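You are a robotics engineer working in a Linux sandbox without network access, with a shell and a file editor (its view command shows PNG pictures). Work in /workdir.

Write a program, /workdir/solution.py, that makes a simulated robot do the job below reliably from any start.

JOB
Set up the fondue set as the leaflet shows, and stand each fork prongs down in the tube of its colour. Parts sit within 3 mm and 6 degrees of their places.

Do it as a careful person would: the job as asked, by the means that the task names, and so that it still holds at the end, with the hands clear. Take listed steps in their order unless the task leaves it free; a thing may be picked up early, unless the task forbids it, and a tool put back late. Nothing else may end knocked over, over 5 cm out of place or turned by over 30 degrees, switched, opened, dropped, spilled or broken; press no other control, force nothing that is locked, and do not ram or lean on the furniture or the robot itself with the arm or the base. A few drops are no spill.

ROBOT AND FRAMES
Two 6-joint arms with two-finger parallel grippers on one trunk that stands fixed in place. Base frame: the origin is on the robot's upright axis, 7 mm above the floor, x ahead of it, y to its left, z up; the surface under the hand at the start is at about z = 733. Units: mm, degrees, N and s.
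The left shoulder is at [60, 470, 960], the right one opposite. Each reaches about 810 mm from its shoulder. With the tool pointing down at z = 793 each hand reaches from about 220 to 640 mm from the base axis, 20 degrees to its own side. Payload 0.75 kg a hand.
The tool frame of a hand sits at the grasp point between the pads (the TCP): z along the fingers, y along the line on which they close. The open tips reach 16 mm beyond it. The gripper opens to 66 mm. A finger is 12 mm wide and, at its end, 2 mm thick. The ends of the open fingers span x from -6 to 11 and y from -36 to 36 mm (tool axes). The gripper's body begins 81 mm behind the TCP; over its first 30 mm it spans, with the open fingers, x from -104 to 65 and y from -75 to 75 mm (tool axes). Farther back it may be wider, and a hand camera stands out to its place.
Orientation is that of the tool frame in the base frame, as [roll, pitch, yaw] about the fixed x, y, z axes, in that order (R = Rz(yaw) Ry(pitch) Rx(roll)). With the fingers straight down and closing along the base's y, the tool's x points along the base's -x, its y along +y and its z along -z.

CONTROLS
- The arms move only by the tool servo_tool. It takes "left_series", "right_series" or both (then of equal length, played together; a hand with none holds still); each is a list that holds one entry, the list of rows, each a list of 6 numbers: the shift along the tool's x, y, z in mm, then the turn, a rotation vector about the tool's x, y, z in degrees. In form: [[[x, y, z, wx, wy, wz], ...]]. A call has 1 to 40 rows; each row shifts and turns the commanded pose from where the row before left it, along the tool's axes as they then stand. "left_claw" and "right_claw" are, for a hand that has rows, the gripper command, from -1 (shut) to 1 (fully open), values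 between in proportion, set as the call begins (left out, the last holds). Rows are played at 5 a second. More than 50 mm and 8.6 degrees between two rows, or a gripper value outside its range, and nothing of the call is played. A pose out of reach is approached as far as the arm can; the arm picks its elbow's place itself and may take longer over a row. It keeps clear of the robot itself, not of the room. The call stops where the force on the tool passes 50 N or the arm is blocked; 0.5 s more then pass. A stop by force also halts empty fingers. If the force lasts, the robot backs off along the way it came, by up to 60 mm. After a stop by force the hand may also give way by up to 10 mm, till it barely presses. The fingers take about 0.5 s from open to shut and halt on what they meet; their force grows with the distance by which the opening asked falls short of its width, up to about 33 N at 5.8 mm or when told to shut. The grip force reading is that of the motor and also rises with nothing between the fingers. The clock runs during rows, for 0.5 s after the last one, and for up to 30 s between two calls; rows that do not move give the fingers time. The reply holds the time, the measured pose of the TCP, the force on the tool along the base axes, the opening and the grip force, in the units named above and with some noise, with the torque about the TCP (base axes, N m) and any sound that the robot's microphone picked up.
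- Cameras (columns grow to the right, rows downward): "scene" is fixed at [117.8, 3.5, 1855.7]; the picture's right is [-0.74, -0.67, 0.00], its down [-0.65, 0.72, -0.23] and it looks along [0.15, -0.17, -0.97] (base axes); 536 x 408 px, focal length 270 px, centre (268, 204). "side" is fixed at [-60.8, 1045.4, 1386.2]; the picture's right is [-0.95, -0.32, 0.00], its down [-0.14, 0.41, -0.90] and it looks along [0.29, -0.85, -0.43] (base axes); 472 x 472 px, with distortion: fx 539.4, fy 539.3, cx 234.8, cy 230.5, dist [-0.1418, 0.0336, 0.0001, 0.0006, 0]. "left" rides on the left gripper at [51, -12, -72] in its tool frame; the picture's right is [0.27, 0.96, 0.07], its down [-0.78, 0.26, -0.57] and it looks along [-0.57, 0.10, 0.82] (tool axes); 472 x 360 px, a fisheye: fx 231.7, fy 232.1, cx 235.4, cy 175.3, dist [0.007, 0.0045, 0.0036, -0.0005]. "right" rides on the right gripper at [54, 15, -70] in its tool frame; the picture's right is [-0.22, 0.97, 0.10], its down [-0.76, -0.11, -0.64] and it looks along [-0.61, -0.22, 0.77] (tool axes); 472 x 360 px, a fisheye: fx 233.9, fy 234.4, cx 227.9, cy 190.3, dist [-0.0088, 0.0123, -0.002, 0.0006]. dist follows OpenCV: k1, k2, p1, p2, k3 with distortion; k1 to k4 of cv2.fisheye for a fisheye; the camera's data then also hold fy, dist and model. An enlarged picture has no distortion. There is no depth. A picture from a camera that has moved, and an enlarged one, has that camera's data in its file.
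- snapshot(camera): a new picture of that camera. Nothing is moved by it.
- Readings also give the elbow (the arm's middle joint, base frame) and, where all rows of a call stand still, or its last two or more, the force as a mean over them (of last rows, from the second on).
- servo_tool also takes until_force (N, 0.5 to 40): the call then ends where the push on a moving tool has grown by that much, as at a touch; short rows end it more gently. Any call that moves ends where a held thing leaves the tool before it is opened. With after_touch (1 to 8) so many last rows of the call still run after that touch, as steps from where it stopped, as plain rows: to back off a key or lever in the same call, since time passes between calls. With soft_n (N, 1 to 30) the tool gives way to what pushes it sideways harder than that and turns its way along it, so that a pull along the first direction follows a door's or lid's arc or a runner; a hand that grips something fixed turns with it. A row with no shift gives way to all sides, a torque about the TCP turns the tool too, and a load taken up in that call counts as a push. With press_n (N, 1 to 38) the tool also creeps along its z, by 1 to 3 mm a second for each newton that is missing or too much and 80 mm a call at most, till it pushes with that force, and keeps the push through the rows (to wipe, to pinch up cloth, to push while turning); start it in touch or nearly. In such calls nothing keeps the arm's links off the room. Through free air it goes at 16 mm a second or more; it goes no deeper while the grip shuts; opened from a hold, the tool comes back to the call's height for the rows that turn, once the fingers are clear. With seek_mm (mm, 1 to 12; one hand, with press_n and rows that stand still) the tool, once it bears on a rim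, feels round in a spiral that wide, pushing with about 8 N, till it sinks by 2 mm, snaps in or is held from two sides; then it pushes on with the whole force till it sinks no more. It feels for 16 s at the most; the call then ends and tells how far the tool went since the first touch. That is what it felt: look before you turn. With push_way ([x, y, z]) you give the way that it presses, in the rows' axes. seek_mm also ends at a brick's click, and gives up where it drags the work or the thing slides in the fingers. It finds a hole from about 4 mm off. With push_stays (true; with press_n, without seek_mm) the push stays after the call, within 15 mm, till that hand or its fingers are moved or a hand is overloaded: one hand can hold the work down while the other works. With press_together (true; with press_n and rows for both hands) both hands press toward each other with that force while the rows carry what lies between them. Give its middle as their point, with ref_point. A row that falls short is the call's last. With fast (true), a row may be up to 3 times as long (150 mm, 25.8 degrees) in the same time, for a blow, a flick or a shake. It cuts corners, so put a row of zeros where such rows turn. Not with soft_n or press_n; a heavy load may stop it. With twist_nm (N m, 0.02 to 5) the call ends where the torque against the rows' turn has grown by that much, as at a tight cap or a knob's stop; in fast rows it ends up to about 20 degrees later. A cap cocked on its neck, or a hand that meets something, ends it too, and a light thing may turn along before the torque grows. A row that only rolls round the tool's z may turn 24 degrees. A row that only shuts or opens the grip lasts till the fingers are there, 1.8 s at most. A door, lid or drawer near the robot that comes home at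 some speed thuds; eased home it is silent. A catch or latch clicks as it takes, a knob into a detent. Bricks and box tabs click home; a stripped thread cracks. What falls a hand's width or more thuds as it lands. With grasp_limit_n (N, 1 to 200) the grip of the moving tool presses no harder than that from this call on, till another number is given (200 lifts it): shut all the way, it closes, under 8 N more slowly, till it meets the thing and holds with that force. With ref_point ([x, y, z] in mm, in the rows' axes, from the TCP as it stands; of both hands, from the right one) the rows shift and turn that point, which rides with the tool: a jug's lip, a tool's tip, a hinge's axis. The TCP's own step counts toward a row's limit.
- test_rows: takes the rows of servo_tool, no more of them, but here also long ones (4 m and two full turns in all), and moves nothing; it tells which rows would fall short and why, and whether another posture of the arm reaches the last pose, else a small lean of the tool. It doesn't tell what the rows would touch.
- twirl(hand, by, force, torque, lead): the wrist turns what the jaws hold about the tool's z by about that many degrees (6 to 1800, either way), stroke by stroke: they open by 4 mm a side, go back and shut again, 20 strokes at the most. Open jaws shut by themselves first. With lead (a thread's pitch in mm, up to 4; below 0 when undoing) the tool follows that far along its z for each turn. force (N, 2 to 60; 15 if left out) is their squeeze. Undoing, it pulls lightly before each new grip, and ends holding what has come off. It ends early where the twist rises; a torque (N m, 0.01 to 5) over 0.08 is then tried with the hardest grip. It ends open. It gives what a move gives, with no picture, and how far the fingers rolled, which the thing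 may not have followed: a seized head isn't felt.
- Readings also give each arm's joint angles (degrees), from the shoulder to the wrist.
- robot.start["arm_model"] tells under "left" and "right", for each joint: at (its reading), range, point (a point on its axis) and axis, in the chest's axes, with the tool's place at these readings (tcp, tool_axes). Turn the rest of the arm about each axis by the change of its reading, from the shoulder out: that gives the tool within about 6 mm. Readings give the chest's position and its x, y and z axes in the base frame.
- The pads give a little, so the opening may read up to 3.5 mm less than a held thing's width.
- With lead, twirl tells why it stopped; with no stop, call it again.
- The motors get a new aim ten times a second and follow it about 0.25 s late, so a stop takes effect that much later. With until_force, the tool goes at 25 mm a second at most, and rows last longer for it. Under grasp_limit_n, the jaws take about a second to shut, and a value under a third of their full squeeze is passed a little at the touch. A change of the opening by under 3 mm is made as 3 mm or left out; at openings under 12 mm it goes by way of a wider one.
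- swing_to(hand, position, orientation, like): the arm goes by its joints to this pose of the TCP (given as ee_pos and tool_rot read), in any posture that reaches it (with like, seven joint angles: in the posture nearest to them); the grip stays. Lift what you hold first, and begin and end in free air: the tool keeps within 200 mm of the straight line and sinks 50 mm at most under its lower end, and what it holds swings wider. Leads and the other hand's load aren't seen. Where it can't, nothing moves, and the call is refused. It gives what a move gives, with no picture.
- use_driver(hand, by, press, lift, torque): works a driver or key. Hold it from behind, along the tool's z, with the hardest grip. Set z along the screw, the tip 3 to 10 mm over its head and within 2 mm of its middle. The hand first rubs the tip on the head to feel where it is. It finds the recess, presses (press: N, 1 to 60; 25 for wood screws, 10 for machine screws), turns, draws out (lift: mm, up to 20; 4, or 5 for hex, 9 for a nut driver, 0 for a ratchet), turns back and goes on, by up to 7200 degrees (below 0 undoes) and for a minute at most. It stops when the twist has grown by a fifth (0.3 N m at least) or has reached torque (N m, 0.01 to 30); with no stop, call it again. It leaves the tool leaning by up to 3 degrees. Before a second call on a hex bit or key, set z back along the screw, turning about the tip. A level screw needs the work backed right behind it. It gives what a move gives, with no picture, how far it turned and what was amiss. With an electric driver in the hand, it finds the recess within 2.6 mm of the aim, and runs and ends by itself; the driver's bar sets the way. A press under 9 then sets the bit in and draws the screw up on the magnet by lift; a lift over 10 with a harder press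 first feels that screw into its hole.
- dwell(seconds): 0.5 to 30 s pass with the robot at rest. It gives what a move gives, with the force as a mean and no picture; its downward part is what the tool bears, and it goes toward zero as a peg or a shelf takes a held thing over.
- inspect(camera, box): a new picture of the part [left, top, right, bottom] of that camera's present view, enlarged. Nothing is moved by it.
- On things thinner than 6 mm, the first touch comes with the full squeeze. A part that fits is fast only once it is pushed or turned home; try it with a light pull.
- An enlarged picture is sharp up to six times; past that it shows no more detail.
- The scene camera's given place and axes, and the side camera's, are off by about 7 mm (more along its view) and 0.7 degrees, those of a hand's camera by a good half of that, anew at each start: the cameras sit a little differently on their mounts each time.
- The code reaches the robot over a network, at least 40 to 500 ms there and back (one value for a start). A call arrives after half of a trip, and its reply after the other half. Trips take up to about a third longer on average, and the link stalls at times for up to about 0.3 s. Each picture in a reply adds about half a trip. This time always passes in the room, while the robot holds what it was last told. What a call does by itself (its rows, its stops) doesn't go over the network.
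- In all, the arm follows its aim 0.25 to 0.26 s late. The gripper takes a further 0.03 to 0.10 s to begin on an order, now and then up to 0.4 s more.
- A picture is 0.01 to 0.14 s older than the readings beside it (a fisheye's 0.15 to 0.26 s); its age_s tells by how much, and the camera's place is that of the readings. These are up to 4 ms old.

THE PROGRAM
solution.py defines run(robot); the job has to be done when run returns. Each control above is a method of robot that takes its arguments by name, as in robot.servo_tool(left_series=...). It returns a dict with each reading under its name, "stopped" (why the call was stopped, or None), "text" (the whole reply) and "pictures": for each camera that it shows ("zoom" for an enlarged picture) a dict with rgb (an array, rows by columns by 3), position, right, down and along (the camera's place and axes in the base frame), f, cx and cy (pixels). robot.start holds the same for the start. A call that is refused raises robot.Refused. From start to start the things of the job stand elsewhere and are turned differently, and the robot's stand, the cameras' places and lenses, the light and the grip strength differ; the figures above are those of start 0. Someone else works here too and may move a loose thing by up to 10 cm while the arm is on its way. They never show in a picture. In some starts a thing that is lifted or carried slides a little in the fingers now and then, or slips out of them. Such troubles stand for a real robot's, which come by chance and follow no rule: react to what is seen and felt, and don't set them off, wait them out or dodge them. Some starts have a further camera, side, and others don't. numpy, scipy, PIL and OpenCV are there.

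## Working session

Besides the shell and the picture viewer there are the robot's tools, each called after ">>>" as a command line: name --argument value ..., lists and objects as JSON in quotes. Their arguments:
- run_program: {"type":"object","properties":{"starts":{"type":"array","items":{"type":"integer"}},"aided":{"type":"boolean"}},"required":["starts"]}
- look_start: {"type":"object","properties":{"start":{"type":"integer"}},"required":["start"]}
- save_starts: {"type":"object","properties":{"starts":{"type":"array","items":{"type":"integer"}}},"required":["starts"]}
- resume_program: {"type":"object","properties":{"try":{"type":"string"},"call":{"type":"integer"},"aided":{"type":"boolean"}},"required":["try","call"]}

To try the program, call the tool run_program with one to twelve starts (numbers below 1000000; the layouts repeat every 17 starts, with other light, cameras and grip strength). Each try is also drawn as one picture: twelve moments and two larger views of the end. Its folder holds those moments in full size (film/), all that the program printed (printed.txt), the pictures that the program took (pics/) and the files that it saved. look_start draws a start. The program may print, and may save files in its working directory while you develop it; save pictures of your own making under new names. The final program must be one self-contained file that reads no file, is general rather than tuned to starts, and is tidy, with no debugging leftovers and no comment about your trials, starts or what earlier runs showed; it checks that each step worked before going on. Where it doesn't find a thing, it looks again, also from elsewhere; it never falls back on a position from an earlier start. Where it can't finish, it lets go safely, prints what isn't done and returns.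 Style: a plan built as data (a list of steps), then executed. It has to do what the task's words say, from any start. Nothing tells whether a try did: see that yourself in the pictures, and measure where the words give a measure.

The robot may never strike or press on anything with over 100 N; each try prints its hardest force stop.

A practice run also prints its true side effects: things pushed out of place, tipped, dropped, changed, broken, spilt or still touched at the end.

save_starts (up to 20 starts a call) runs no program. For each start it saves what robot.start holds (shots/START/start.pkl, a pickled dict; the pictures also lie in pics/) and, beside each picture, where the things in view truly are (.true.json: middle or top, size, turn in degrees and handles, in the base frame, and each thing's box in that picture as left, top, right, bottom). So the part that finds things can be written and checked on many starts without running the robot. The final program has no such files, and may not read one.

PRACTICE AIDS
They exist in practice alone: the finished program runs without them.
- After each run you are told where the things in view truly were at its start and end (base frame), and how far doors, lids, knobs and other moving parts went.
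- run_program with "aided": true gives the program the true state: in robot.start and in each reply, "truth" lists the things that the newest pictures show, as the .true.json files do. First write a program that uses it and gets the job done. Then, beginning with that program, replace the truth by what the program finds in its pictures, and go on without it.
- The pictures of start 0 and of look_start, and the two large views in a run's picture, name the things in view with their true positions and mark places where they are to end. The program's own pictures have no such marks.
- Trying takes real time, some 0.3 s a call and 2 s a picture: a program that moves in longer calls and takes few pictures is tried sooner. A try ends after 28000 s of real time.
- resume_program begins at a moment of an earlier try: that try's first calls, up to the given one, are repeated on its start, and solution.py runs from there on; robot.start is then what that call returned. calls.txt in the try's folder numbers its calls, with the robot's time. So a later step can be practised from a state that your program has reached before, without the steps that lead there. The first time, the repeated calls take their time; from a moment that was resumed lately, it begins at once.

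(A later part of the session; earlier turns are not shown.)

```bash
cd /workdir && cat src/g_arm.py src/h_world.py
```

```text
# ---------------------------------------------------------------------------
# The arms: kinematics, the shape of a hand, and moves that allow for soft joints
# ---------------------------------------------------------------------------

UPPER_ARM, UPPER_BEND, FOREARM, WRIST = 305.8, 11.27, 300.0, 199.7
JOINT_AXES = (2, 1, 1, 2, 1, 2)
JOINT_LIMITS = np.array([[-130, -65, 28, -160, 12, -166], [130, 66, 160, 160, 118, 166]])
JOINT_COMFORT = np.array([[-70, -35, 55, -70, 35, -115], [70, 52, 135, 70, 95, 115]])
STIFFNESS = np.array([80, 80, 80, 10, 10, 10]) * math.pi / 180      # N m per degree
TOLERANCES = np.array([0.5, 0.5, 0.8, 0.45, 0.45, 0.45])                # of a fine move, along and round the base axes


def chain(q):
    """The frames of the six joints and of the tool, from the shoulder."""
    links = (turn(2, q[0]), turn(1, q[1] + UPPER_BEND), shift(z=UPPER_ARM) @ turn(1, q[2] - UPPER_BEND),
             shift(z=FOREARM) @ turn(2, q[3]), turn(1, q[4]), turn(2, q[5]), shift(z=WRIST))
    return list(itertools.accumulate(links, np.matmul))


def solve(tools):
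    """Joint angles for tool poses given from the shoulder; out of reach, the elbow is straight."""
    wrist = tools[..., :3, 3] - WRIST * tools[..., :3, 2]
    heading, out = np.arctan2(wrist[..., 1], wrist[..., 0]), np.hypot(wrist[..., 0], wrist[..., 1])
    cosine = np.clip(((wrist ** 2).sum(-1) - UPPER_ARM ** 2 - FOREARM ** 2) / (2 * UPPER_ARM * FOREARM), -1, 1)
    elbow = np.arccos(cosine)
    lean = np.arctan2(out, wrist[..., 2]) - np.arctan2(FOREARM * np.sin(elbow), UPPER_ARM + FOREARM * cosine)
    ahead = np.stack([np.cos(heading), np.sin(heading), 0 * heading], -1)
    c, s = np.cos(lean + elbow)[..., None], np.sin(lean + elbow)[..., None]
    m = np.stack([c * ahead - s * UP, np.cross(UP, ahead), s * ahead + c * UP], -2) @ tools[..., :3, :3]
    q = [heading, lean, elbow, np.arctan2(m[..., 1, 2], m[..., 0, 2]), np.arccos(np.clip(m[..., 2, 2], -1, 1)),
         np.arctan2(m[..., 2, 1], -m[..., 2, 0])]
    return np.degrees(np.stack(q, -1)) + [0, -UPPER_BEND, UPPER_BEND, 0, 0, 0]


def strain(q, slack=0.0):
    """Zero in easy postures, 4 for each joint at its limit, and infinite beyond that and the slack."""
    over = np.maximum((q[..., None, :] - JOINT_COMFORT) / (JOINT_LIMITS - JOINT_COMFORT), 0).max(-2)
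    allowed = ((q >= JOINT_LIMITS[0] - slack) & (q <= JOINT_LIMITS[1] + slack)).all(-1)
    return np.where(allowed, 4 * (over ** 2).sum(-1), np.inf)


HAND_BODY = (Wedge((-76, -22, 35, -75, 75), (-101, -22, 35, -75, 75)),
             Wedge((-101, -36, 30, -30, 30), (-150, -32, 30, -30, 30)),
             Wedge((-81, -110, -36, -28, 28), (-140, -110, -36, -28, 28)),
             Wedge((-62, 35, 68, -30, 30), (-105, 35, 72, -30, 30)))
ARM_RADIUS = 45.0
HAND = Shape(*HAND_BODY, Round(HERE, -WRIST - 30, -150, ARM_RADIUS))
LINK = Shape(Round(HERE, -FOREARM - 40, 0, ARM_RADIUS))
MOUNT = Shape(Block((-300, -640, 770), (184, 640, 836)), *[Round(shift(60, y), 836, 1000, 80) for y in (-470, 470)])


def finger_wedges(opening, tip, root, edges=()):
    """The two fingers between a section at their tip and one further back."""
    return [Wedge(*[(z, x0, x1, sign * (opening / 2 + y0), sign * (opening / 2 + y1))
                    for z, x0, x1, y0, y1 in (tip, root)], edges) for sign in (-1, 1)]


def seen_fingers(opening):
    """The fingers' ends as the camera on the same hand sees their edges."""
    return Shape(*finger_wedges(opening, (14.94, -1.24, 8.81, -0.16, 1.48), (-30, -18, 17.5, 4.54, 21.6),
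                                ((0, 4), (1, 5), (2, 6), (0, 1))))


@functools.lru_cache(None)
def whole_fingers(opening):
    middle = (-30, -18, 21, 3.5, 21.6)
    return Shape(*finger_wedges(opening, (FINGER_TIP, -2.7, 8.7, 0, 1.8), middle),
                 *finger_wedges(opening, middle, (-76, -25, 30, 4, 25)))


@functools.lru_cache(None)
def hand_points(opening):
    """Points on a hand, each with the room that it should be given."""
    solids = whole_fingers(opening).solids
    points = np.vstack([solid.surface(7 if solid in solids[:2] else 17) for solid in solids + HAND_BODY])
    return points, np.clip(0.15 * (FINGER_TIP - 8 - points[:, 2]), 0, 6)


class Trouble(Exception):
    """A step didn't go as planned."""


class Friction:
    """For each joint, a filter of the middle and the half width of its lag, beyond what the model gives."""

    def __init__(self):
        self.mean, self.covariance = np.zeros((6, 2)), np.tile(np.diag([0.15, 0.1]) ** 2, (6, 1, 1))

    def loosen(self, middle, width):
        self.covariance[:, 0, 0] += np.square(middle)
        self.covariance[:, 1, 1] += np.square(width)

    def lag(self, slack):
        return self.mean[:, 0] + slack * self.mean[:, 1]

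    def spill(self, slack):
        return self.covariance[:, 0] + slack[:, None] * self.covariance[:, 1]

    def variance(self, slack):
        return (self.spill(slack) * np.c_[np.ones(6), slack]).sum(1)

    def learn(self, slack, miss, noise):
        spill = self.spill(slack)
        gain = spill * ((np.abs(slack) > 0.9) / (self.variance(slack) + noise ** 2))[:, None]
        self.mean += gain * miss[:, None]
        self.covariance -= gain[:, :, None] * spill[:, None]


class Arm:
    """One arm. As a frame, it is the tool's pose by the joint readings and their believed offsets."""

    def __init__(self, robot, belief, side):
        self.robot, self.belief, self.side = robot, belief, side
        self.sign = 1 if side == "left" else -1
        self.shoulder = shift(60, 470 * self.sign, 960)
        self.base = Frame(belief, None, self.shoulder, loose((8, 8, 2.5, 0.15, 0.15, 0.15)))
        self.offsets = belief.allot(6)
        belief.fade(self.offsets, np.diag([1.2, 0.5, 0.5, 3, 3, 3.5]) ** 2)
        self.wobble = loose((0.25, 0.25, 0.25, 0.08, 0.08, 0.08))
        self.hand = Frame(belief, self, HERE, self.wobble)
        self.joints, self.opening, self.claw, self.held, self.mass = np.zeros(6), WIDEST, WIDEST, None, 0.0
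        self.note(robot.start)
        self.lens = robot.start["pictures"][side]
        mount = inverse(self.shoulder @ chain(self.joints)[-1]) @ camera_pose(self.lens)
        self.camera = Frame(belief, self.hand, mount, loose((3, 3, 5, 0.5, 0.5, 0.5)))
        self.command, self.slack, self.friction = self.joints.copy(), np.zeros(6), Friction()
        self.parked = False

    def note(self, reply):
        """Takes the readings out of a reply."""
        rotation = Rotation.from_euler("xyz", reply[self.side + "_tool_rot"], degrees=True).as_matrix()
        self.note_tool(pose(reply[self.side + "_ee_pos"], rotation))
        self.opening = reply[self.side + "_opening"]

    def note_tool(self, tool):
        joints = solve(inverse(self.shoulder) @ tool)
        self.belief.fade(self.hand.index, self.wobble, math.exp(-norm(joints - self.joints) / 20))
        self.joints = joints

    def frames(self):
        return self.base.pose @ np.array(chain(self.joints + self.belief.mean[self.offsets]))

    @property
    def pose(self):
        return self.frames()[-1]

    def slopes(self):
        slopes = self.base.slopes()
        slopes[:, self.offsets] = np.transpose([adjoint(f)[:, 3 + k] for f, k in zip(self.frames(), JOINT_AXES)])
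        return slopes

    def joints_for(self, tools):
        """The readings at which the hand truly has these poses."""
        return solve(inverse(self.base.pose) @ tools @ inverse(self.hand.local)) - self.belief.mean[self.offsets]

    def tool_at(self, joints):
        return self.base.pose @ chain(joints + self.belief.mean[self.offsets])[-1] @ self.hand.local

    def links_at(self, tools):
        """Points along the middle of the forearm and the wrist, for these poses of the hand."""
        heading, lean = np.radians(self.joints_for(tools)[..., :2] + [0, UPPER_BEND]).T
        elbows = self.shoulder[:3, 3] + UPPER_ARM * np.c_[np.sin(lean) * np.cos(heading),
                                                          np.sin(lean) * np.sin(heading), np.cos(lean)]
        wrists = tools[:, :3, 3] - WRIST * tools[:, :3, 2]
        return np.concatenate([np.linspace(elbows, wrists, 10, axis=1), (wrists + 35 * tools[:, :3, 2])[:, None]], 1)

    def body(self):
        """The fingers, the hand and the forearm, as shapes with their poses."""
        return [(whole_fingers(round(self.opening)), self.hand.pose), (HAND, self.hand.pose), (LINK, self.frames()[3])]

    def fisheye(self, points):
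        """The pixels of the hand's camera at which points of the base frame show."""
        seen = apply(inverse(self.camera.pose), points)
        angle = np.arctan2(np.hypot(seen[:, 0], seen[:, 1]), seen[:, 2])
        return unit(seen[:, :2]) * angle[:, None] * self.lens["f"] + [self.lens["cx"], self.lens["cy"]]

    def lag(self, q, slack):
        """How far the command stands ahead of joints that are pushed forward (slack 1), back (-1) or not at all."""
        frames = chain(q)
        weight = 0.0081 * math.hypot(*frames[2][:2, 3]) + 0.0108 * math.hypot(*frames[4][:2, 3]) + 0.15
        lag = [0, -0.15 - 0.19 * weight, -0.33, 0, 0, 0] + slack * [0.16, 0.5 + 0.072 * weight, 0.45, 0.1, 0.08, 0.12]
        if self.held and self.mass:
            middle = apply(frames[-1] @ self.held.local, self.held.shape.middle)
            levers = [np.cross(middle - f[:3, 3], UP) @ f[:3, k] for f, k in zip(frames, JOINT_AXES)]
            lag += self.mass * 0.00981 * np.array(levers) / STIFFNESS
        return lag + self.friction.lag(slack)

    def load(self, mass):
        """Tells the arm what it bears from now on."""
        before, self.mass = self.lag(self.joints, self.slack), mass
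        change = self.lag(self.joints, self.slack) - before
        self.friction.loosen(0.4 * change, 0.1 * change)

    def swing(self, tool):
        """Goes by the joints to a pose as the readings give it."""
        q = solve(inverse(self.shoulder) @ tool)
        like = np.insert(q * [-self.sign, 1, 1, -self.sign, 1, -self.sign], 2, 0)
        angles = Rotation.from_matrix(tool[:3, :3]).as_euler("xyz", degrees=True)
        self.command, self.slack = q, np.sign(q - self.joints)
        self.note(self.robot.swing_to(hand=self.side, position=tool[:3, 3].tolist(), orientation=angles.tolist(),
                                      like=like.tolist()))

    def play(self, commands, **options):
        """Sends joint commands as rows; a long step between two of them is split."""
        tools = [chain(self.command)[-1]]
        for before, after in zip([self.command, *commands], commands):
            distance, angle = gap(tools[-1], chain(after)[-1])
            count = int(max(distance / 45, angle / 7.5)) + 1
            tools += [chain(q)[-1] for q in np.linspace(before, after, count + 1)[1:]]
        rows = [unstep(inverse(a) @ b).tolist() for a, b in zip(tools, tools[1:])]
        options[self.side + "_claw"] = 2 * self.claw / WIDEST - 1
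        for first in range(0, len(rows), 40):
            reply = self.robot.servo_tool(**{self.side + "_series": [rows[first:first + 40]]}, **options)
            self.note(reply)
            if reply["stopped"]:
                self.command, self.slack = self.joints + self.lag(self.joints, np.zeros(6)), np.zeros(6)
                raise Trouble(f"the {self.side} arm was stopped ({reply['stopped']})")
        self.command = commands[-1]

    def follow(self, path, free=True):
        """Moves through joint readings, one for each row; in free air, this teaches the joints' friction."""
        slacks = np.clip(np.diff([self.joints, *path], axis=0) / 0.02, -1, 1)
        commands = [q + self.lag(q, slack) for q, slack in zip(path, slacks)]
        if np.abs(slacks[0] - self.slack)[:3].max() > 0.6:
            commands.insert(0, self.joints + self.lag(self.joints, 0.8 * slacks[0]))
        far = 1 - math.exp(-norm(path[-1] - self.joints) / 30)
        self.friction.loosen(0.04 + 0.1 * far, 0.01 + 0.03 * far)
        self.parked = False
        self.play(commands)
        self.slack = slacks[-1]
        if free:
            self.friction.learn(self.slack, self.command - self.joints - self.lag(self.joints, self.slack),
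                                0.12 + 0.15 * far)

    def straight(self, tool, pace=12.0):
        """Moves the hand straight to a pose, by about so many millimetres a row."""
        start = self.hand.pose
        distance, angle = gap(start, tool)
        shares = eased(int(max(distance / pace, angle / 3)) + 1)
        path = self.joints_for(np.array([blend(start, tool, share) for share in shares]))
        if np.isinf(strain(path, 7)).any():
            raise Trouble(f"the {self.side} arm can't go straight there")
        self.follow(path)

    def creep(self, tool, point, free=True):
        """A short move that brings a point of the hand to its place. A large joint stays where it is
        if the wrist can make up for it, since it never stops just where it should."""
        wanted, spot = self.joints_for(tool) - self.joints, apply(self.hand.pose, point)
        effects = np.transpose([np.r_[np.radians(np.cross(f[:3, k], spot - f[:3, 3])), f[:3, k]]
                                for f, k in zip(self.frames(), JOINT_AXES)]) / TOLERANCES[:, None]
        options = []
        for moving in itertools.product((False, True), repeat=3):
            used, change = np.array([*moving, True, True, True]), np.zeros(6)
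            change[used] = np.linalg.lstsq(effects[:, used], effects @ wanted, rcond=None)[0]
            scatter = used * np.sqrt(self.friction.variance(np.sign(change)) + 0.08 ** 2)
            options.append((norm(effects @ (change - wanted)) ** 2 + norm(effects * scatter) ** 2, moving, change))
        change = min(options, key=lambda option: option[:2])[2]
        self.follow(self.joints + eased(int(gap(self.hand.pose, tool)[0] / 3) + 1)[:, None] * change, free)

    def offset(self, tool, point):
        """How far a point of the hand is from where it would be at this pose."""
        return apply(self.hand.pose, point) - apply(tool, point)

    def hover(self, tool, point, height, tolerance, rounds=8, free=True):
        """Comes to rest at a height over a pose, within the tolerance sideways."""
        for _ in range(rounds):
            off = self.offset(tool, point)
            way = off[2] - height
            if norm(off[:2]) < tolerance and abs(way) < 1.5 and gap(self.hand.pose, tool)[1] < 0.6 + 0.6 * tolerance:
                break
            self.creep(shift(z=height + (way if abs(way) < 1.2 else 0.15 * way * (way > 10))) @ tool, point, free)

    def sink(self, tool, point, floor=0.0):
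        """Goes down to a height over a pose, or until it bears lightly on something; returns the height."""
        height, stalls, stride = self.offset(tool, point)[2], 0, 4.5
        while height > floor + 0.9 and stalls < 2:
            aim = max(height - stride, floor) - 2.5 * stalls
            self.creep(shift(z=aim) @ tool, point, free=False)
            before, height = height, self.offset(tool, point)[2]
            if before - height < 0.3 * (before - aim):
                stalls += 1
            else:
                stalls, stride = 0, min(stride + 1.5, 10)
        return height

    def grip(self, opening, rows=3, **options):
        self.claw = float(np.clip(opening, 0, WIDEST))
        self.play([self.command] * rows, **options)


def eased(count):
    """Shares of a way, one for each row, that begin and end gently."""
    if count < 3:
        return np.arange(1, count + 1) / count
    speeds = np.minimum(np.minimum(np.arange(count + 2), np.arange(count + 2)[::-1]) + 0.6, 2.6)
    return np.cumsum(speeds) / speeds.sum()


# ---------------------------------------------------------------------------
# The world: all things, and looking at them
# ---------------------------------------------------------------------------

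SEEN = 0.38         # the share of its edges by which a thing counts as seen


@dataclass
class Shot:
    """A picture, the frame of its camera, and the arm that carries the camera."""
    image: Image
    camera: Frame
    arm: Arm = None

    @property
    def back(self):
        """The base frame in the picture's axes."""
        return inverse(self.camera.pose @ self.image.turned)


def upright_at(place, point):
    """Level axes at a point of a thing that has this pose, in the thing's own frame."""
    return inverse(place) @ shift(*apply(place, point))


class World:
    def __init__(self, robot):
        self.robot, self.belief = robot, Belief()
        self.table = Frame(self.belief, None, shift(z=733), loose((0, 0, 8, 0.03, 0.03, 0)))
        self.overview = robot.start["pictures"]["scene"]
        self.overhead = Frame(self.belief, None, camera_pose(self.overview), loose((7, 7, 12, 0.7, 0.7, 0.7)))
        self.arms = [Arm(robot, self.belief, side) for side in ("right", "left")]
        self.things = [Thing(self.belief, kind) for kind in (SLAB, LEAFLET, POT, RING, REST, BLOCK, COVER, CUP, TIN)]
        self.slab, self.leaflet, self.pot, self.ring, self.rest, self.block, self.cover, self.cup, self.tin = self.things
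        self.forks = [Thing(self.belief, FORK, colour) for colour in COLOURS]
        self.legs = [Thing(self.belief, LEG) for _ in SOCKETS]
        self.things += self.forks + self.legs

    def others(self, thing=None):
        return [other for other in self.things if other.located and other is not thing]

    def sighting(self, shot, thing):
        back = shot.back
        screens = [(other.shape, back @ other.pose, 0.8) for other in self.others(thing)]
        for arm in self.arms:
            if arm is shot.arm:
                screens.append((whole_fingers(round(arm.opening)), back @ arm.hand.pose, 0.5))
            elif not arm.parked:
                screens += [(shape, back @ place, 2.0) for shape, place in arm.body()]
        return Sighting(shot.image, thing.shape, screens)

    def absorb(self, shot, thing, fit):
        self.belief.absorb(thing, shot.camera, shot.image.turned @ fit.at, fit.information, fit.pull)

    def measure(self, shot, thing, jolt=None):
        """Fits a thing to a picture and takes the fit in if it is good. A jolt is how it may have been shifted."""
        sighting, expected = self.sighting(shot, thing), shot.back @ thing.pose
        covariance = self.belief.doubt(thing, shot.camera)
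        fit = sighting.fit(expected, covariance)
        if jolt is not None:
            shifted = sighting.fit(expected, covariance + jolt)
            if shifted.score > max(fit.score + 0.04, SEEN) and shifted.length > 0.6 * fit.length:
                thing.loosen(jolt)
                fit = shifted
        if fit.score > SEEN:
            self.absorb(shot, thing, fit)
        return fit

    def shots(self, arm, points, most=2, widest=220):
        """Enlarged pictures from a hand's camera that cover the points."""
        size, pixels = np.array(arm.lens["rgb"].shape[1::-1]), arm.fisheye(points)
        pixels = pixels[((pixels > 0) & (pixels < size)).all(1) & (np.linalg.norm(pixels - size / 2, axis=1) < 215)]
        groups = [pixels] if len(pixels) else []
        while 0 < len(groups) < most and np.ptp(groups[0], axis=0).max() > widest:
            along = groups[0][:, np.ptp(groups[0], axis=0).argmax()]
            first = along < (along.min() + along.max()) / 2
            groups = sorted([groups[0][first], groups[0][~first], *groups[1:]], key=lambda g: -np.ptp(g, axis=0).max())
        found = []
        for group in groups:
            half = np.clip(np.ptp(group, axis=0).max() / 2 + 12, 50, widest / 2 + 20)
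            middle = np.clip((group.min(0) + group.max(0)) / 2, half, size - half)
            found.append(self.enlarge(arm, [*(middle - half), *(middle + half)]))
        return found

    def enlarge(self, arm, box):
        picture = self.robot.inspect(camera=arm.side, box=[float(side) for side in box])["pictures"]["zoom"]
        arm.note_tool(camera_pose(picture) @ inverse(arm.camera.nominal))
        return Shot(Image(picture), arm.camera, arm)

    def look(self, arm, points, things, most=2):
        """Measures things (each with its jolt) round the points; returns those that were seen."""
        shots = self.shots(arm, points, most)
        fits = [(thing, self.measure(shot, thing, jolt)) for thing, jolt in things for shot in shots]
        return {thing for thing, fit in fits if fit.score > SEEN}

    def top_shot(self):
        """The table from the overhead camera."""
        height = self.table.pose[2, 3]
        whole = self.robot.snapshot(camera="scene")["pictures"]["scene"]
        tiles = [self.robot.inspect(camera="scene", box=box)["pictures"]["zoom"] for box in tile_boxes(whole, height)]
        return Shot(join_tiles(whole, tiles, self.overhead.pose, height), self.overhead)

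    def survey(self, shot):
        """Checks that the loose things lie where they are believed to, and searches for those that don't."""
        held = [arm.held for arm in self.arms]
        things = [thing for thing in self.things if not thing.seated and thing not in held]
        for thing in things:
            if thing.parent is self.table and not self.still_there(shot, thing):
                thing.parent = None
        self.search(shot, things)

    def still_there(self, shot, thing):
        fit = self.measure(shot, thing, self.nudge(thing))
        return fit.score > SEEN or fit.length < 40

    def search(self, shot, things):
        search = TopSearch(shot.image)
        for thing in things:
            if thing.parent is self.block and self.block.located and not self.still_there(shot, thing):
                thing.parent = None
            if thing.parent is None and self.find(shot, search, thing) and thing is self.block:
                for leg, hole in zip(self.legs, BLOCK_HOLES):
                    if leg.parent is None:
                        leg.put(self.block, hole, loose((0.4, 0.4, 0.3, 1, 1, 0)))

    def nudge(self, thing, distance=5.0, angle=5.0):
        """The covariance of a push along the table."""
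        lying = tilt_of(thing.pose) > 45
        return loose((distance, distance, 0, 0, 0, angle if thing.kind.period or lying else 0),
                     upright_at(thing.pose, thing.shape.middle * lying))

    def grey(self, shot):
        """The tone of the slab's top."""
        spots = [[x, y, 15] for x in range(30, 90, 10) for y in range(-80, 81, 10)]
        tones = shot.image.colours(apply(shot.back @ self.slab.pose, spots)) if self.slab.located else []
        return np.median(tones, 0) if len(tones) else np.zeros(3)

    def weights(self, shot, search, thing):
        """How likely it is, from what else lies there and from the colour, that the anchor is over each cell."""
        cells = search.cells.reshape(-1, 3)
        weights = np.ones(len(cells))
        if thing is self.rest:
            weights *= np.linalg.norm(cells - self.ring.local[:3, 3], axis=1) < 30 if self.ring.located else 0
        else:
            eye = inverse(shot.back)[:3, 3]
            for other in self.others(thing):
                back = inverse(other.pose)
                covered = other.shape.hides(apply(back @ self.table.pose, cells), apply(back, eye), 0.0)
                weights[covered] *= 0.6 if other in (self.slab, self.rest) else 0.2
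        if thing is self.leaflet and self.slab.located:
            weights *= cells[:, 0] > self.slab.local[0, 3] - 50
        if thing.colour:
            pixels = shot.image.pixels(apply(shot.back @ self.table.pose, search.cells + [0, 0, 12]))
            tones = cv2.remap(shot.image.smooth(1.5), pixels.astype(np.float32), None, cv2.INTER_LINEAR)
            weights *= likeness(tones, self.grey(shot), thing.colour).ravel()
        return weights.reshape(search.cells.shape[:2])

    def find(self, shot, search, thing):
        """Searches the table for a thing and gives it its place."""
        kind, table = thing.kind, shot.back @ self.table.pose
        sighting, weights = self.sighting(shot, thing), self.weights(shot, search, thing)
        pitch, fits = max(2.0, 170 / (kind.shape.radius + norm(kind.anchor - kind.shape.middle))), []
        for rest in kind.rests:
            period = kind.period if tilt_of(rest) < 45 else 360
            yaws = np.arange(-135, -45, pitch) if kind is LEAFLET else np.arange(0, period or 1, pitch)
            for place in search.candidates(table, kind, rest, yaws, weights, 4):
                sigma = (25 if kind is LEAFLET else 2.5, 2.5, 8, 0.5, 0.5, pitch if period else 0)
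                about = HERE if kind is LEAFLET else upright_at(place, kind.anchor)
                fits.append((sighting.fit(table @ place, loose(sigma, about)), place, period))
        fits = [entry for entry in fits if entry[0].score > SEEN and entry[0].length > 1.5 * kind.shape.radius]
        if not fits:
            return False
        fit, place, period = max(fits, key=lambda entry: entry[0].score)
        lifted, sigma = self.footing(thing, place)
        thing.put(self.table, lifted, loose((40, 40, *sigma, 20 if period else 0), upright_at(place, kind.anchor)))
        self.absorb(shot, thing, fit)
        return True

    def footing(self, thing, place):
        """The pose of a thing on what lies under it, and the doubt about its height and its tilt."""
        if thing is self.leaflet:
            return place, (3, 2, 2)
        if thing is self.ring and (not self.rest.located or gap(self.rest.local, place)[0] < 25):
            return shift(z=12) @ place, (0.3, 0.2, 0.2)
        points = apply(self.table.pose @ place, thing.kind.points)
        touched = [other for other in self.others(thing) if thing.kind.grasps
                   and other.shape.distance(apply(inverse(other.pose), points)).min() < -4]
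        return (shift(z=10) @ place, (8, 8, 8)) if touched else (place, (0.2, 0.15, 0.15))

    def tube_colours(self, shot):
        """The tube that belongs to each colour."""
        rim = [polar(8.2, angle, 72)[:3, 3] for angle in range(0, 360, 20)]
        tones = [shot.image.colours(apply(shot.back @ self.slab.pose @ tube, rim)) for tube in TUBES]
        shades = np.array([chroma(np.median(t, 0) - self.grey(shot)) if len(t) else np.zeros(2) for t in tones])
        order = max(itertools.permutations(range(len(TUBES))),
                    key=lambda order: (shades[list(order)] * list(COLOURS.values())).sum())
        return {colour: TUBES[k] for colour, k in zip(COLOURS, order)}
```

```bash
cd /workdir && cat src/i_plan.py src/j_work.py src/k_main.py
```

```text
# ---------------------------------------------------------------------------
# Planning: grasps, places to set a thing down, routes and viewpoints
# ---------------------------------------------------------------------------

AMPLE = 45.0        # more room than this doesn't count
HOVER = 45.0        # how high over a grasp the hand comes and goes


def room(obstacles, points, radii=0.0):
    """For each row of points, the least room between them and the obstacles (shapes with their poses)."""
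    spots, radii = points.reshape(-1, 3), np.broadcast_to(radii, points.shape[:-1]).ravel()
    least, columns = np.full(len(spots), AMPLE), np.ascontiguousarray(spots.T)
    for shape, place in obstacles:
        corners, near = apply(place, shape.corners), np.ones(len(spots), bool)
        for values, low, high in zip(columns, corners.min(0) - AMPLE, corners.max(0) + AMPLE):
            near &= (values + radii > low) & (values - radii < high)
        if near.any():
            least[near] = np.minimum(least[near], shape.distance(apply(inverse(place), spots[near])) - radii[near])
    return least.reshape(points.shape[:-1]).min(-1)


def carried(poses, points):
    """The points as they lie for each of the poses."""
    return points @ poses[:, :3, :3].transpose(0, 2, 1) + poses[:, None, :3, 3]


@dataclass
class Move:
    """One pick and place. The thing is gripped as if it were turned by spin, which leaves it as it was."""
    cost: float
    arm: Arm
    grasp: Grasp
    spin: np.ndarray
    target: np.ndarray      # where the thing so turned comes to rest
    final: bool


class Planner:
    def __init__(self, world):
        self.world = world
        self.ground = None

    def mark_ground(self):
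        """Notes the outline round the things as they first lie: within it there is surely table."""
        points = np.vstack([apply(inverse(self.world.table.pose) @ thing.pose, thing.kind.points)
                            for thing in self.world.others() if thing is not self.world.leaflet])
        self.ground = cv2.convexHull(points[:, :2].astype(np.float32))

    def obstacles(self, arm, apart=None):
        found = [(thing.shape, thing.pose) for thing in self.world.others(apart)]
        return found + [part for other in self.world.arms if other is not arm for part in other.body()]

    def clearance(self, arm, tools, opening, apart=None, load=None):
        """The room that the arm, with a load at its pose in the hand, has to things and to the table."""
        points, radii = hand_points(round(opening))
        if load:
            points = np.vstack([points, apply(load.local, load.kind.points)])
            radii = np.pad(radii, (0, len(load.kind.points)))
        points, obstacles = carried(tools, points), self.obstacles(arm, apart)
        around = np.minimum(room(obstacles + [(MOUNT, HERE)], points, radii),
                            room(obstacles, arm.links_at(tools), ARM_RADIUS))
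        return around, (points[..., 2] - radii).min(1) - self.world.table.pose[2, 3]

    @staticmethod
    def reach(arm, kind, places, rise, grasps=slice(None)):
        """The tool's poses and their strain, by place, spin and grasp."""
        tools = places[:, None, None] @ kind.turns[None, :, None] @ kind.grips[grasps]
        return tools, np.maximum(strain(arm.joints_for(tools)), strain(arm.joints_for(shift(z=rise) @ tools), 2))

    def grasp_costs(self, arm, thing, place, rise, wanted):
        """For each wanted grasp of a thing at a place: the least cost, and the spin that gives it."""
        kind = thing.kind
        tools, costs = (values[0] for values in self.reach(arm, kind, place[None], rise))
        costs[:, ~wanted] = np.inf
        costs[costs > np.sort(costs, 0)[min(7, len(costs) - 1)]] = np.inf
        openings = np.array([grasp.opening for grasp in kind.grasps])
        for opening in np.unique(openings):
            chosen = np.isfinite(costs) & (openings == opening)
            if chosen.any():
                around, over = self.clearance(arm, tools[chosen], opening, thing)
                around = np.minimum(around, self.clearance(arm, shift(z=rise) @ tools[chosen], opening, thing)[0] - 5)
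                points, radii = hand_points(round(opening))
                own = room([(kind.shape, place)], carried(tools[chosen], points), radii)
                free = (around > 0.2) & (over > -1) & (own > 1)
                costs[chosen] += np.where(free, 2.5 * (1 - np.minimum(around / 14, 1)) ** 2, np.inf)
        return costs.min(0), kind.turns[costs.argmin(0)]

    def move_for(self, thing, target, rise, shunned=()):
        """The best way to bring a thing to its target, or else to a place from which that can be done."""
        kind, picks, puts, moves = thing.kind, {}, {}, []
        own = np.array([grasp.cost + 1.5 * sum(grasp is other for other in shunned) for grasp in kind.grasps])
        for arm in self.world.arms:
            costs, spins = self.grasp_costs(arm, thing, thing.pose, HOVER, np.isfinite(own))
            picks[arm] = (costs + own, spins)
            puts[arm] = self.grasp_costs(arm, thing, target, rise, np.isfinite(own))
            moves.append(self.pair(arm, kind, picks[arm], puts[arm], target, True))
        best = min(moves, key=lambda move: move.cost)
        if best.cost > 6:
            ends = {arm: costs + own for arm, (costs, _) in puts.items()}
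            for spot in self.spots(thing, picks, ends):
                first = [self.pair(arm, kind, picks[arm], self.grasp_costs(arm, thing, spot, HOVER, np.isfinite(costs)),
                                   spot, False) for arm, (costs, _) in picks.items()]
                move = min(first, key=lambda move: move.cost)
                move.cost += 4 + min((self.grasp_costs(arm, thing, spot, HOVER, np.isfinite(costs))[0] + costs).min()
                                     for arm, costs in ends.items())
                best = min(best, move, key=lambda move: move.cost)
        if np.isinf(best.cost):
            raise Trouble(f"there is no way to grip the {thing.name} and to put it in its place")
        return best

    @staticmethod
    def pair(arm, kind, pick, put, target, final):
        k = np.argmin(pick[0] + put[0])
        return Move(pick[0][k] + put[0][k], arm, kind.grasps[k], pick[1][k], target @ put[1][k], final)

    def spots(self, thing, picks, ends, count=5):
        """Free places on the table that promise an easy first move and an easy second one."""
        kind, rest = thing.kind, thing.kind.rests[0]
        period, middle = kind.period if tilt_of(rest) < 45 else 360, apply(rest, kind.shape.middle)
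        corners, inset = self.ground[:, 0], 0.6 * np.ptp(apply(rest, kind.points)[:, :2], axis=0).min() / 2 + 8
        places = np.array([self.world.table.pose @ flat(x, y, 0, yaw) @ shift(*-middle[:2]) @ rest
                           for x, y in itertools.product(*map(np.arange, corners.min(0), corners.max(0), (25, 25)))
                           if cv2.pointPolygonTest(self.ground, (float(x), float(y)), True) > inset
                           for yaw in np.arange(0, period or 1, 20)])
        outline = carried(places, kind.points[some(len(kind.points), 60)])
        space = room([(other.shape, other.pose) for other in self.world.others(thing)], outline)
        sides = np.diff(corners, axis=0, append=corners[:1])
        inward = unit(sides[:, ::-1] * [-1, 1])
        inside = (outline[..., :2] @ inward.T - (corners * inward).sum(1)).min((1, 2))
        keep = (space > 12) & (inside > -0.5 * inset)
        places, bounds = places[keep], 2 * (1 - space[keep] / AMPLE) ** 2
        for legs in ({arm: costs for arm, (costs, _) in picks.items()}, ends):
            least = np.full(len(places), np.inf)
            for arm, costs in legs.items():
                grasps = np.argsort(costs)[:min(16, np.isfinite(costs).sum())]
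                for first in range(0, len(places) if len(grasps) else 0, 200):
                    some_places = slice(first, first + 200)
                    tools, strains = self.reach(arm, kind, places[some_places], HOVER, grasps)
                    strains[(tools[..., 2, 2] > -0.3) | (np.abs(tools[..., 2, 1]) > 0.1)] = np.inf
                    least[some_places] = np.minimum(least[some_places], (strains + costs[grasps]).min((1, 2)))
            bounds += least
        chosen = []
        for k in np.argsort(bounds)[:np.isfinite(bounds).sum()]:
            if len(chosen) < count and all(sum(gap(places[k], other)) > 45 for other in chosen):
                chosen.append(places[k])
        return chosen

    @staticmethod
    def ways(arm, goal, shares):
        """Rows of poses from the hand to the goal: turning about the upright for a level load, else by the joints."""
        start = arm.hand.pose
        if not (arm.held and arm.held.kind.level):
            return [np.array([arm.tool_at(q) for q in arm.joints + shares[:, None] * (arm.joints_for(goal) - arm.joints)])]
        ends = np.array([start[:3, 3], goal[:3, 3]]) - arm.shoulder[:3, 3]
        ends = np.c_[np.hypot(ends[:, 0], ends[:, 1]), np.degrees(np.arctan2(ends[:, 1], ends[:, 0])), ends[:, 2]]
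        twist = yaw_of(goal @ inverse(start))
        return [np.array([pose((arm.shoulder @ polar(*(ends[0] + share * (ends[1] - ends[0]))))[:3, 3],
                               (turn(2, share * angle) @ blend(start, turn(2, -twist) @ goal, share))[:3, :3])
                          for share in shares]) for angle in (twist, twist - math.copysign(360, twist))]

    def route(self, arm, goal):
        """Joint readings, one for each row, that lead the hand and its load to the goal with room to spare."""
        steps = np.linspace(0, 1, 31)
        doubt = math.sqrt(np.trace(self.world.belief.doubt(arm.hand, self.world.slab)[:3, :3]))
        tried = []
        for rise, draw in sorted(itertools.product((0, 25, 55, 95, 150, 220), (0, 60, 140)), key=sum):
            for tools in self.ways(arm, goal, steps ** 2 * (3 - 2 * steps)):
                outward = unit((tools[:, :3, 3] - arm.shoulder[:3, 3]) * [1, 1, 0])
                tools[:, :3, 3] += np.sin(np.pi * steps)[:, None] * (rise * UP - draw * outward)
                path = arm.joints_for(tools)
                if np.isinf(strain(path[1:], 6)).any() or np.abs(np.diff(path, axis=0)).max() > 30:
                    continue
                spare = np.minimum(*self.clearance(arm, tools, max(arm.opening, arm.claw), arm.held, arm.held))
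                away = np.linalg.norm(tools[:, None, :3, 3] - tools[[0, -1], :3, 3], axis=2)
                need = np.minimum((spare[[0, -1]] - 1.5 + 0.25 * away).min(1), min(20 + 1.5 * doubt, AMPLE - 1))
                if (spare >= need).all():
                    return self.paced(arm, tools, path)
                tried.append(((spare - np.minimum(need, 6)).min(), len(tried), tools, path))
        if not tried or max(tried)[0] < 0:
            raise Trouble(f"the {arm.side} arm finds no free way")
        return self.paced(arm, *max(tried)[2:])

    @staticmethod
    def paced(arm, tools, path):
        pace = 26 if arm.held else 36
        gaps = np.array([gap(a, b) for a, b in zip(tools, tools[1:])])
        efforts = np.max([gaps[:, 0], 5.5 * gaps[:, 1], 4.5 * np.abs(np.diff(path, axis=0)).max(1)], 0) / pace
        marks = np.r_[0, np.cumsum(efforts + 1e-6)]
        return np.transpose([np.interp(eased(int(marks[-1]) + 1) * marks[-1], marks, q) for q in path.T])

    def viewpoints(self, arm, points, distances, seen_from=(), apart=None, wish=lambda tools: 0):
        """Poses of the hand, the best first, from which its camera sees the points, unlike those it has had."""
        aim = shift(*points.mean(0))
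        tools = np.array([aim @ turn(2, heading) @ turn(1, 180 - lean) @ turn(2, roll) @ shift(20, 0, -distance)
                          for lean in (10, 25, 40, 55, 68) for heading in range(0, 360, 20)
                          for roll in range(-120, 121, 40) for distance in distances])
        joints = arm.joints_for(tools)
        costs = strain(joints) + np.abs(joints - arm.joints).max(1) / 150 + wish(tools)
        costs += np.linalg.norm(tools[:, :3, 3] - aim[:3, 3], axis=1) / 150
        for other in seen_from:
            costs += 4 * np.exp(-np.linalg.norm((joints - other) * [1, 1, 1, 1, 1.5, 0.6], axis=1) / 50)
        best = np.argsort(costs)[:min(150, np.isfinite(costs).sum())]
        if not len(best):
            return []
        doubt = math.sqrt(np.trace(self.world.belief.doubt(arm.hand, self.world.slab)[:3, :3]))
        spare = np.minimum(*self.clearance(arm, shift(z=-1.5 * doubt) @ tools[best], arm.claw))
        best, obstacles = best[spare > 30][:60], self.obstacles(arm, apart)
        for k in best:
            eye = (tools[k] @ arm.camera.local)[:3, 3]
            hidden = [shape.hides(apply(inverse(at), points), apply(inverse(at), eye)) for shape, at in obstacles]
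            costs[k] += 8 * np.any(hidden, 0).mean()
        return tools[best[np.argsort(costs[best])]]


# ---------------------------------------------------------------------------
# Skills: calibrating, picking, placing and checking
# ---------------------------------------------------------------------------

@dataclass
class Step:
    """One part and its place on the slab."""
    text: str
    parts: list             # any loose one of these serves
    place: np.ndarray
    depth: float            # how far the part sinks into, or over, what takes it
    guides: tuple = ()      # the earlier steps whose parts take this one
    part: Thing = None      # the part that is in the place


class Worker:
    def __init__(self, robot):
        self.robot, self.world = robot, World(robot)
        self.planner = Planner(self.world)

    @staticmethod
    def parking(arm):
        return flat(230, 680 * arm.sign, 1080, 50 * arm.sign) @ turn(1, 180)

    def travel(self, arm, tool):
        arm.follow(self.planner.route(arm, tool))

    def park(self, *arms):
        for arm in arms:
            if not arm.parked:
                self.travel(arm, self.parking(arm))
                arm.parked = True

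    def other(self, arm):
        return next(other for other in self.world.arms if other is not arm)

    def begin(self):
        """Moves the arms out of the overhead camera's view and finds the things."""
        for arm in self.world.arms:
            arm.swing(self.parking(arm))
            arm.parked = True
        shot = self.world.top_shot()
        self.world.survey(shot)
        self.planner.mark_ground()
        return shot

    def calibrate(self, arm):
        """Learns how the camera sits from the fingers, and the errors of the joints from views of the slab."""
        world, seen_from = self.world, []
        points = apply(world.slab.pose, SLAB.points)
        self.park(self.other(arm))
        for number in range(3):
            views = self.planner.viewpoints(arm, points[::20], (170, 230, 300), seen_from, world.slab)
            self.travel(arm, views[0])
            seen_from.append(arm.joints)
            if number == 0:
                self.find_mount(arm)
            world.look(arm, points, [(world.slab, None)], 1)

    def find_mount(self, arm):
        shot = self.world.enlarge(arm, np.add([-110, -110, 110, 110], [236, 180] * 2))
        sighting = Sighting(shot.image, seen_fingers(arm.opening))
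        fit = sighting.fit(shot.back @ arm.hand.pose, self.world.belief.doubt(arm.hand, arm.camera))
        if fit.score > SEEN:
            self.world.absorb(shot, arm.hand, fit)
        return fit

    def near(self, thing, point, reach=110):
        points = apply(thing.pose, thing.kind.points)
        return points[np.linalg.norm(points - point, axis=1) < reach]

    def pick(self, thing, move):
        world, arm, grasp = self.world, move.arm, move.grasp

        def tool():
            return thing.pose @ move.spin @ grasp.at

        self.park(self.other(arm))
        arm.claw = grasp.opening
        self.travel(arm, shift(z=HOVER) @ tool())
        for height in (HOVER, 13):
            if height < HOVER:
                arm.hover(tool(), TIPS, height, 1.5)
            watched = [(thing.parent, world.nudge(thing.parent))] if thing.parent is world.block else []
            if thing not in world.look(arm, self.near(thing, tool()[:3, 3]), watched + [(thing, world.nudge(thing))]):
                raise Trouble(f"the {thing.name} isn't where it was")
        arm.hover(tool(), TIPS, 4, 1.2)
        if arm.sink(tool(), TIPS) > 2.5:
            raise Trouble(f"the fingers don't get down to the {thing.name}")
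        arm.grip(0)
        if not -4.5 < arm.opening - grasp.width < 3:
            raise Trouble(f"the fingers didn't close on the {thing.name}")
        local = inverse(arm.hand.pose) @ thing.pose @ move.spin
        doubt = adjoint(inverse(move.spin)) @ world.belief.doubt(thing, arm.hand) @ adjoint(inverse(move.spin)).T
        local[1, 3] -= (local @ grasp.at)[1, 3]
        thing.put(arm.hand, local, doubt + loose((0.4, 0.6, 0.4, 1, 0.5, 1), grasp.at @ shift(z=10)))
        arm.held, thing.seated = thing, False
        arm.load(thing.kind.mass)
        arm.straight(shift(z=HOVER) @ arm.hand.pose, 8)
        self.look_in_hand(arm)

    @staticmethod
    def slide(arm):
        """The covariance of a slide in the fingers."""
        return loose((3, 0.4, 3, 3, 5, 1.5), inverse(arm.held.local) @ shift(z=10))

    def look_in_hand(self, arm):
        thing = arm.held
        if thing not in self.world.look(arm, self.near(thing, arm.hand.pose[:3, 3]), [(thing, self.slide(arm))]):
            raise Trouble(f"the {thing.name} doesn't sit in the hand as it should")

    def put(self, arm, target, depth, onto=()):
        """Brings the held thing down to a place, given by a function as the belief improves, and lets go."""
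        world, thing = self.world, arm.held

        def aim():
            return target() @ inverse(thing.local), thing.local[:3, 3]

        def look(height):
            points = self.near(thing, arm.hand.pose[:3, 3], 190)
            world.look(arm, np.vstack([points, points - (height - depth + 10) * UP]) if onto else points,
                       [(other, world.nudge(other, 2, 1)) for other in onto] + [(thing, self.slide(arm))])

        self.travel(arm, shift(z=depth + 25) @ aim()[0])
        look(depth + 25)
        for _ in range(5):
            if onto:
                arm.hover(*aim(), depth + 7, 1.5)
                look(depth + 7)
            arm.hover(*aim(), depth + 2.5, 0.7 if onto else 2)
            if arm.sink(*aim(), 2) < 4:
                break
        else:
            raise Trouble(f"the {thing.name} doesn't go into its place")
        if onto:
            arm.hover(*aim(), 2, 0.8, 3, free=False)
        arm.load(0.0)
        arm.creep(shift(z=-1.5) @ aim()[0], aim()[1], free=False)
        self.let_go(arm, target(), onto[0] if onto else world.table)

    def let_go(self, arm, target, onto):
        """Opens the fingers and lifts the hand clear; the thing is taken to rest as the target does."""
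        thing, off = arm.held, arm.held.pose @ inverse(target)
        place = shift(*(thing.pose - target)[:2, 3]) @ pose(target[:3, 3], (turn(2, yaw_of(off)) @ target)[:3, :3])
        arm.held = None
        arm.grip(min(arm.opening + 14, WIDEST))
        thing.put(onto, inverse(onto.pose) @ place, np.zeros((6, 6)))
        thing.loosen(self.world.nudge(thing, 1, 1.5) + loose((0, 0, 0.3, 0.3, 0.3, 0), upright_at(place, (0, 0, 0))))
        top = apply(place, thing.kind.points)[:, 2].max()
        arm.straight(shift(z=max(HOVER, top + 20 - apply(arm.hand.pose, TIPS)[2])) @ arm.hand.pose, 10)

    def target_of(self, step):
        """The step's place, shifted with the parts that take it."""
        shifts = [(guide.part.local - guide.place)[:2, 3] for guide in step.guides]
        return self.world.slab.pose @ shift(*np.mean(shifts or [(0, 0)], 0)) @ step.place

    def install(self, step):
        world = self.world
        thing = next(part for part in step.parts if not part.seated)
        while True:
            move = self.planner.move_for(thing, self.target_of(step), step.depth + 25)
            self.pick(thing, move)
            if move.final:
                break
            self.put(move.arm, lambda: move.target, 0)
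            world.look(move.arm, self.near(thing, move.arm.hand.pose[:3, 3]), [(thing, world.nudge(thing))])
        spin = min(thing.kind.turns, key=lambda spin: gap(self.target_of(step) @ spin, move.target)[1])
        self.put(move.arm, lambda: self.target_of(step) @ spin, step.depth,
                 [world.slab] + [guide.part for guide in step.guides])
        thing.seated, step.part = True, thing
        world.look(move.arm, self.near(thing, move.arm.hand.pose[:3, 3], 200),
                   [(world.slab, None), (thing, loose((3, 3, 3, 3, 3, 3 * bool(thing.kind.period))))])


# ---------------------------------------------------------------------------
# The plan, and carrying it out
# ---------------------------------------------------------------------------

def make_plan(world, tubes):
    """The steps of the leaflet. Sockets and tubes are filled from the far side to the near one."""
    def farness(place):
        return -norm((world.slab.pose @ place)[:2, 3] - world.arms[0].shoulder[:2, 3])

    seat = SEAT @ FLOOR
    cup = Step("set the burner cup in its seat", [world.cup], seat @ turn(2, -15), 6)
    tin = Step("put the fuel tin in the cup", [world.tin], seat @ shift(z=4), 18, (cup,))
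    cover = Step("put the cover on the burner", [world.cover], seat @ flat(0, 0, 22, 15), 10, (cup, tin))
    legs = [Step("stand a leg in a socket", world.legs, socket @ FLOOR, 23) for socket in sorted(SOCKETS, key=farness)]
    ring = Step("set the iron ring on the legs", [world.ring], seat @ shift(z=80), 9, tuple(legs))
    pot = Step("set the caquelon on the ring", [world.pot], seat @ shift(z=85), 4, (ring,))
    forks = [Step(f"stand the {fork.name} in its tube", [fork], tubes[fork.colour] @ FLOOR, 70)
             for fork in sorted(world.forks, key=lambda fork: farness(tubes[fork.colour]))]
    return [cup, tin, cover, *legs, ring, pot, *forks]


def run(robot):
    worker = Worker(robot)
    shot = worker.begin()
    for arm in worker.world.arms[::-1]:
        worker.calibrate(arm)
    for step in make_plan(worker.world, worker.world.tube_colours(shot)):
        worker.install(step)
    worker.park(*worker.world.arms)
```

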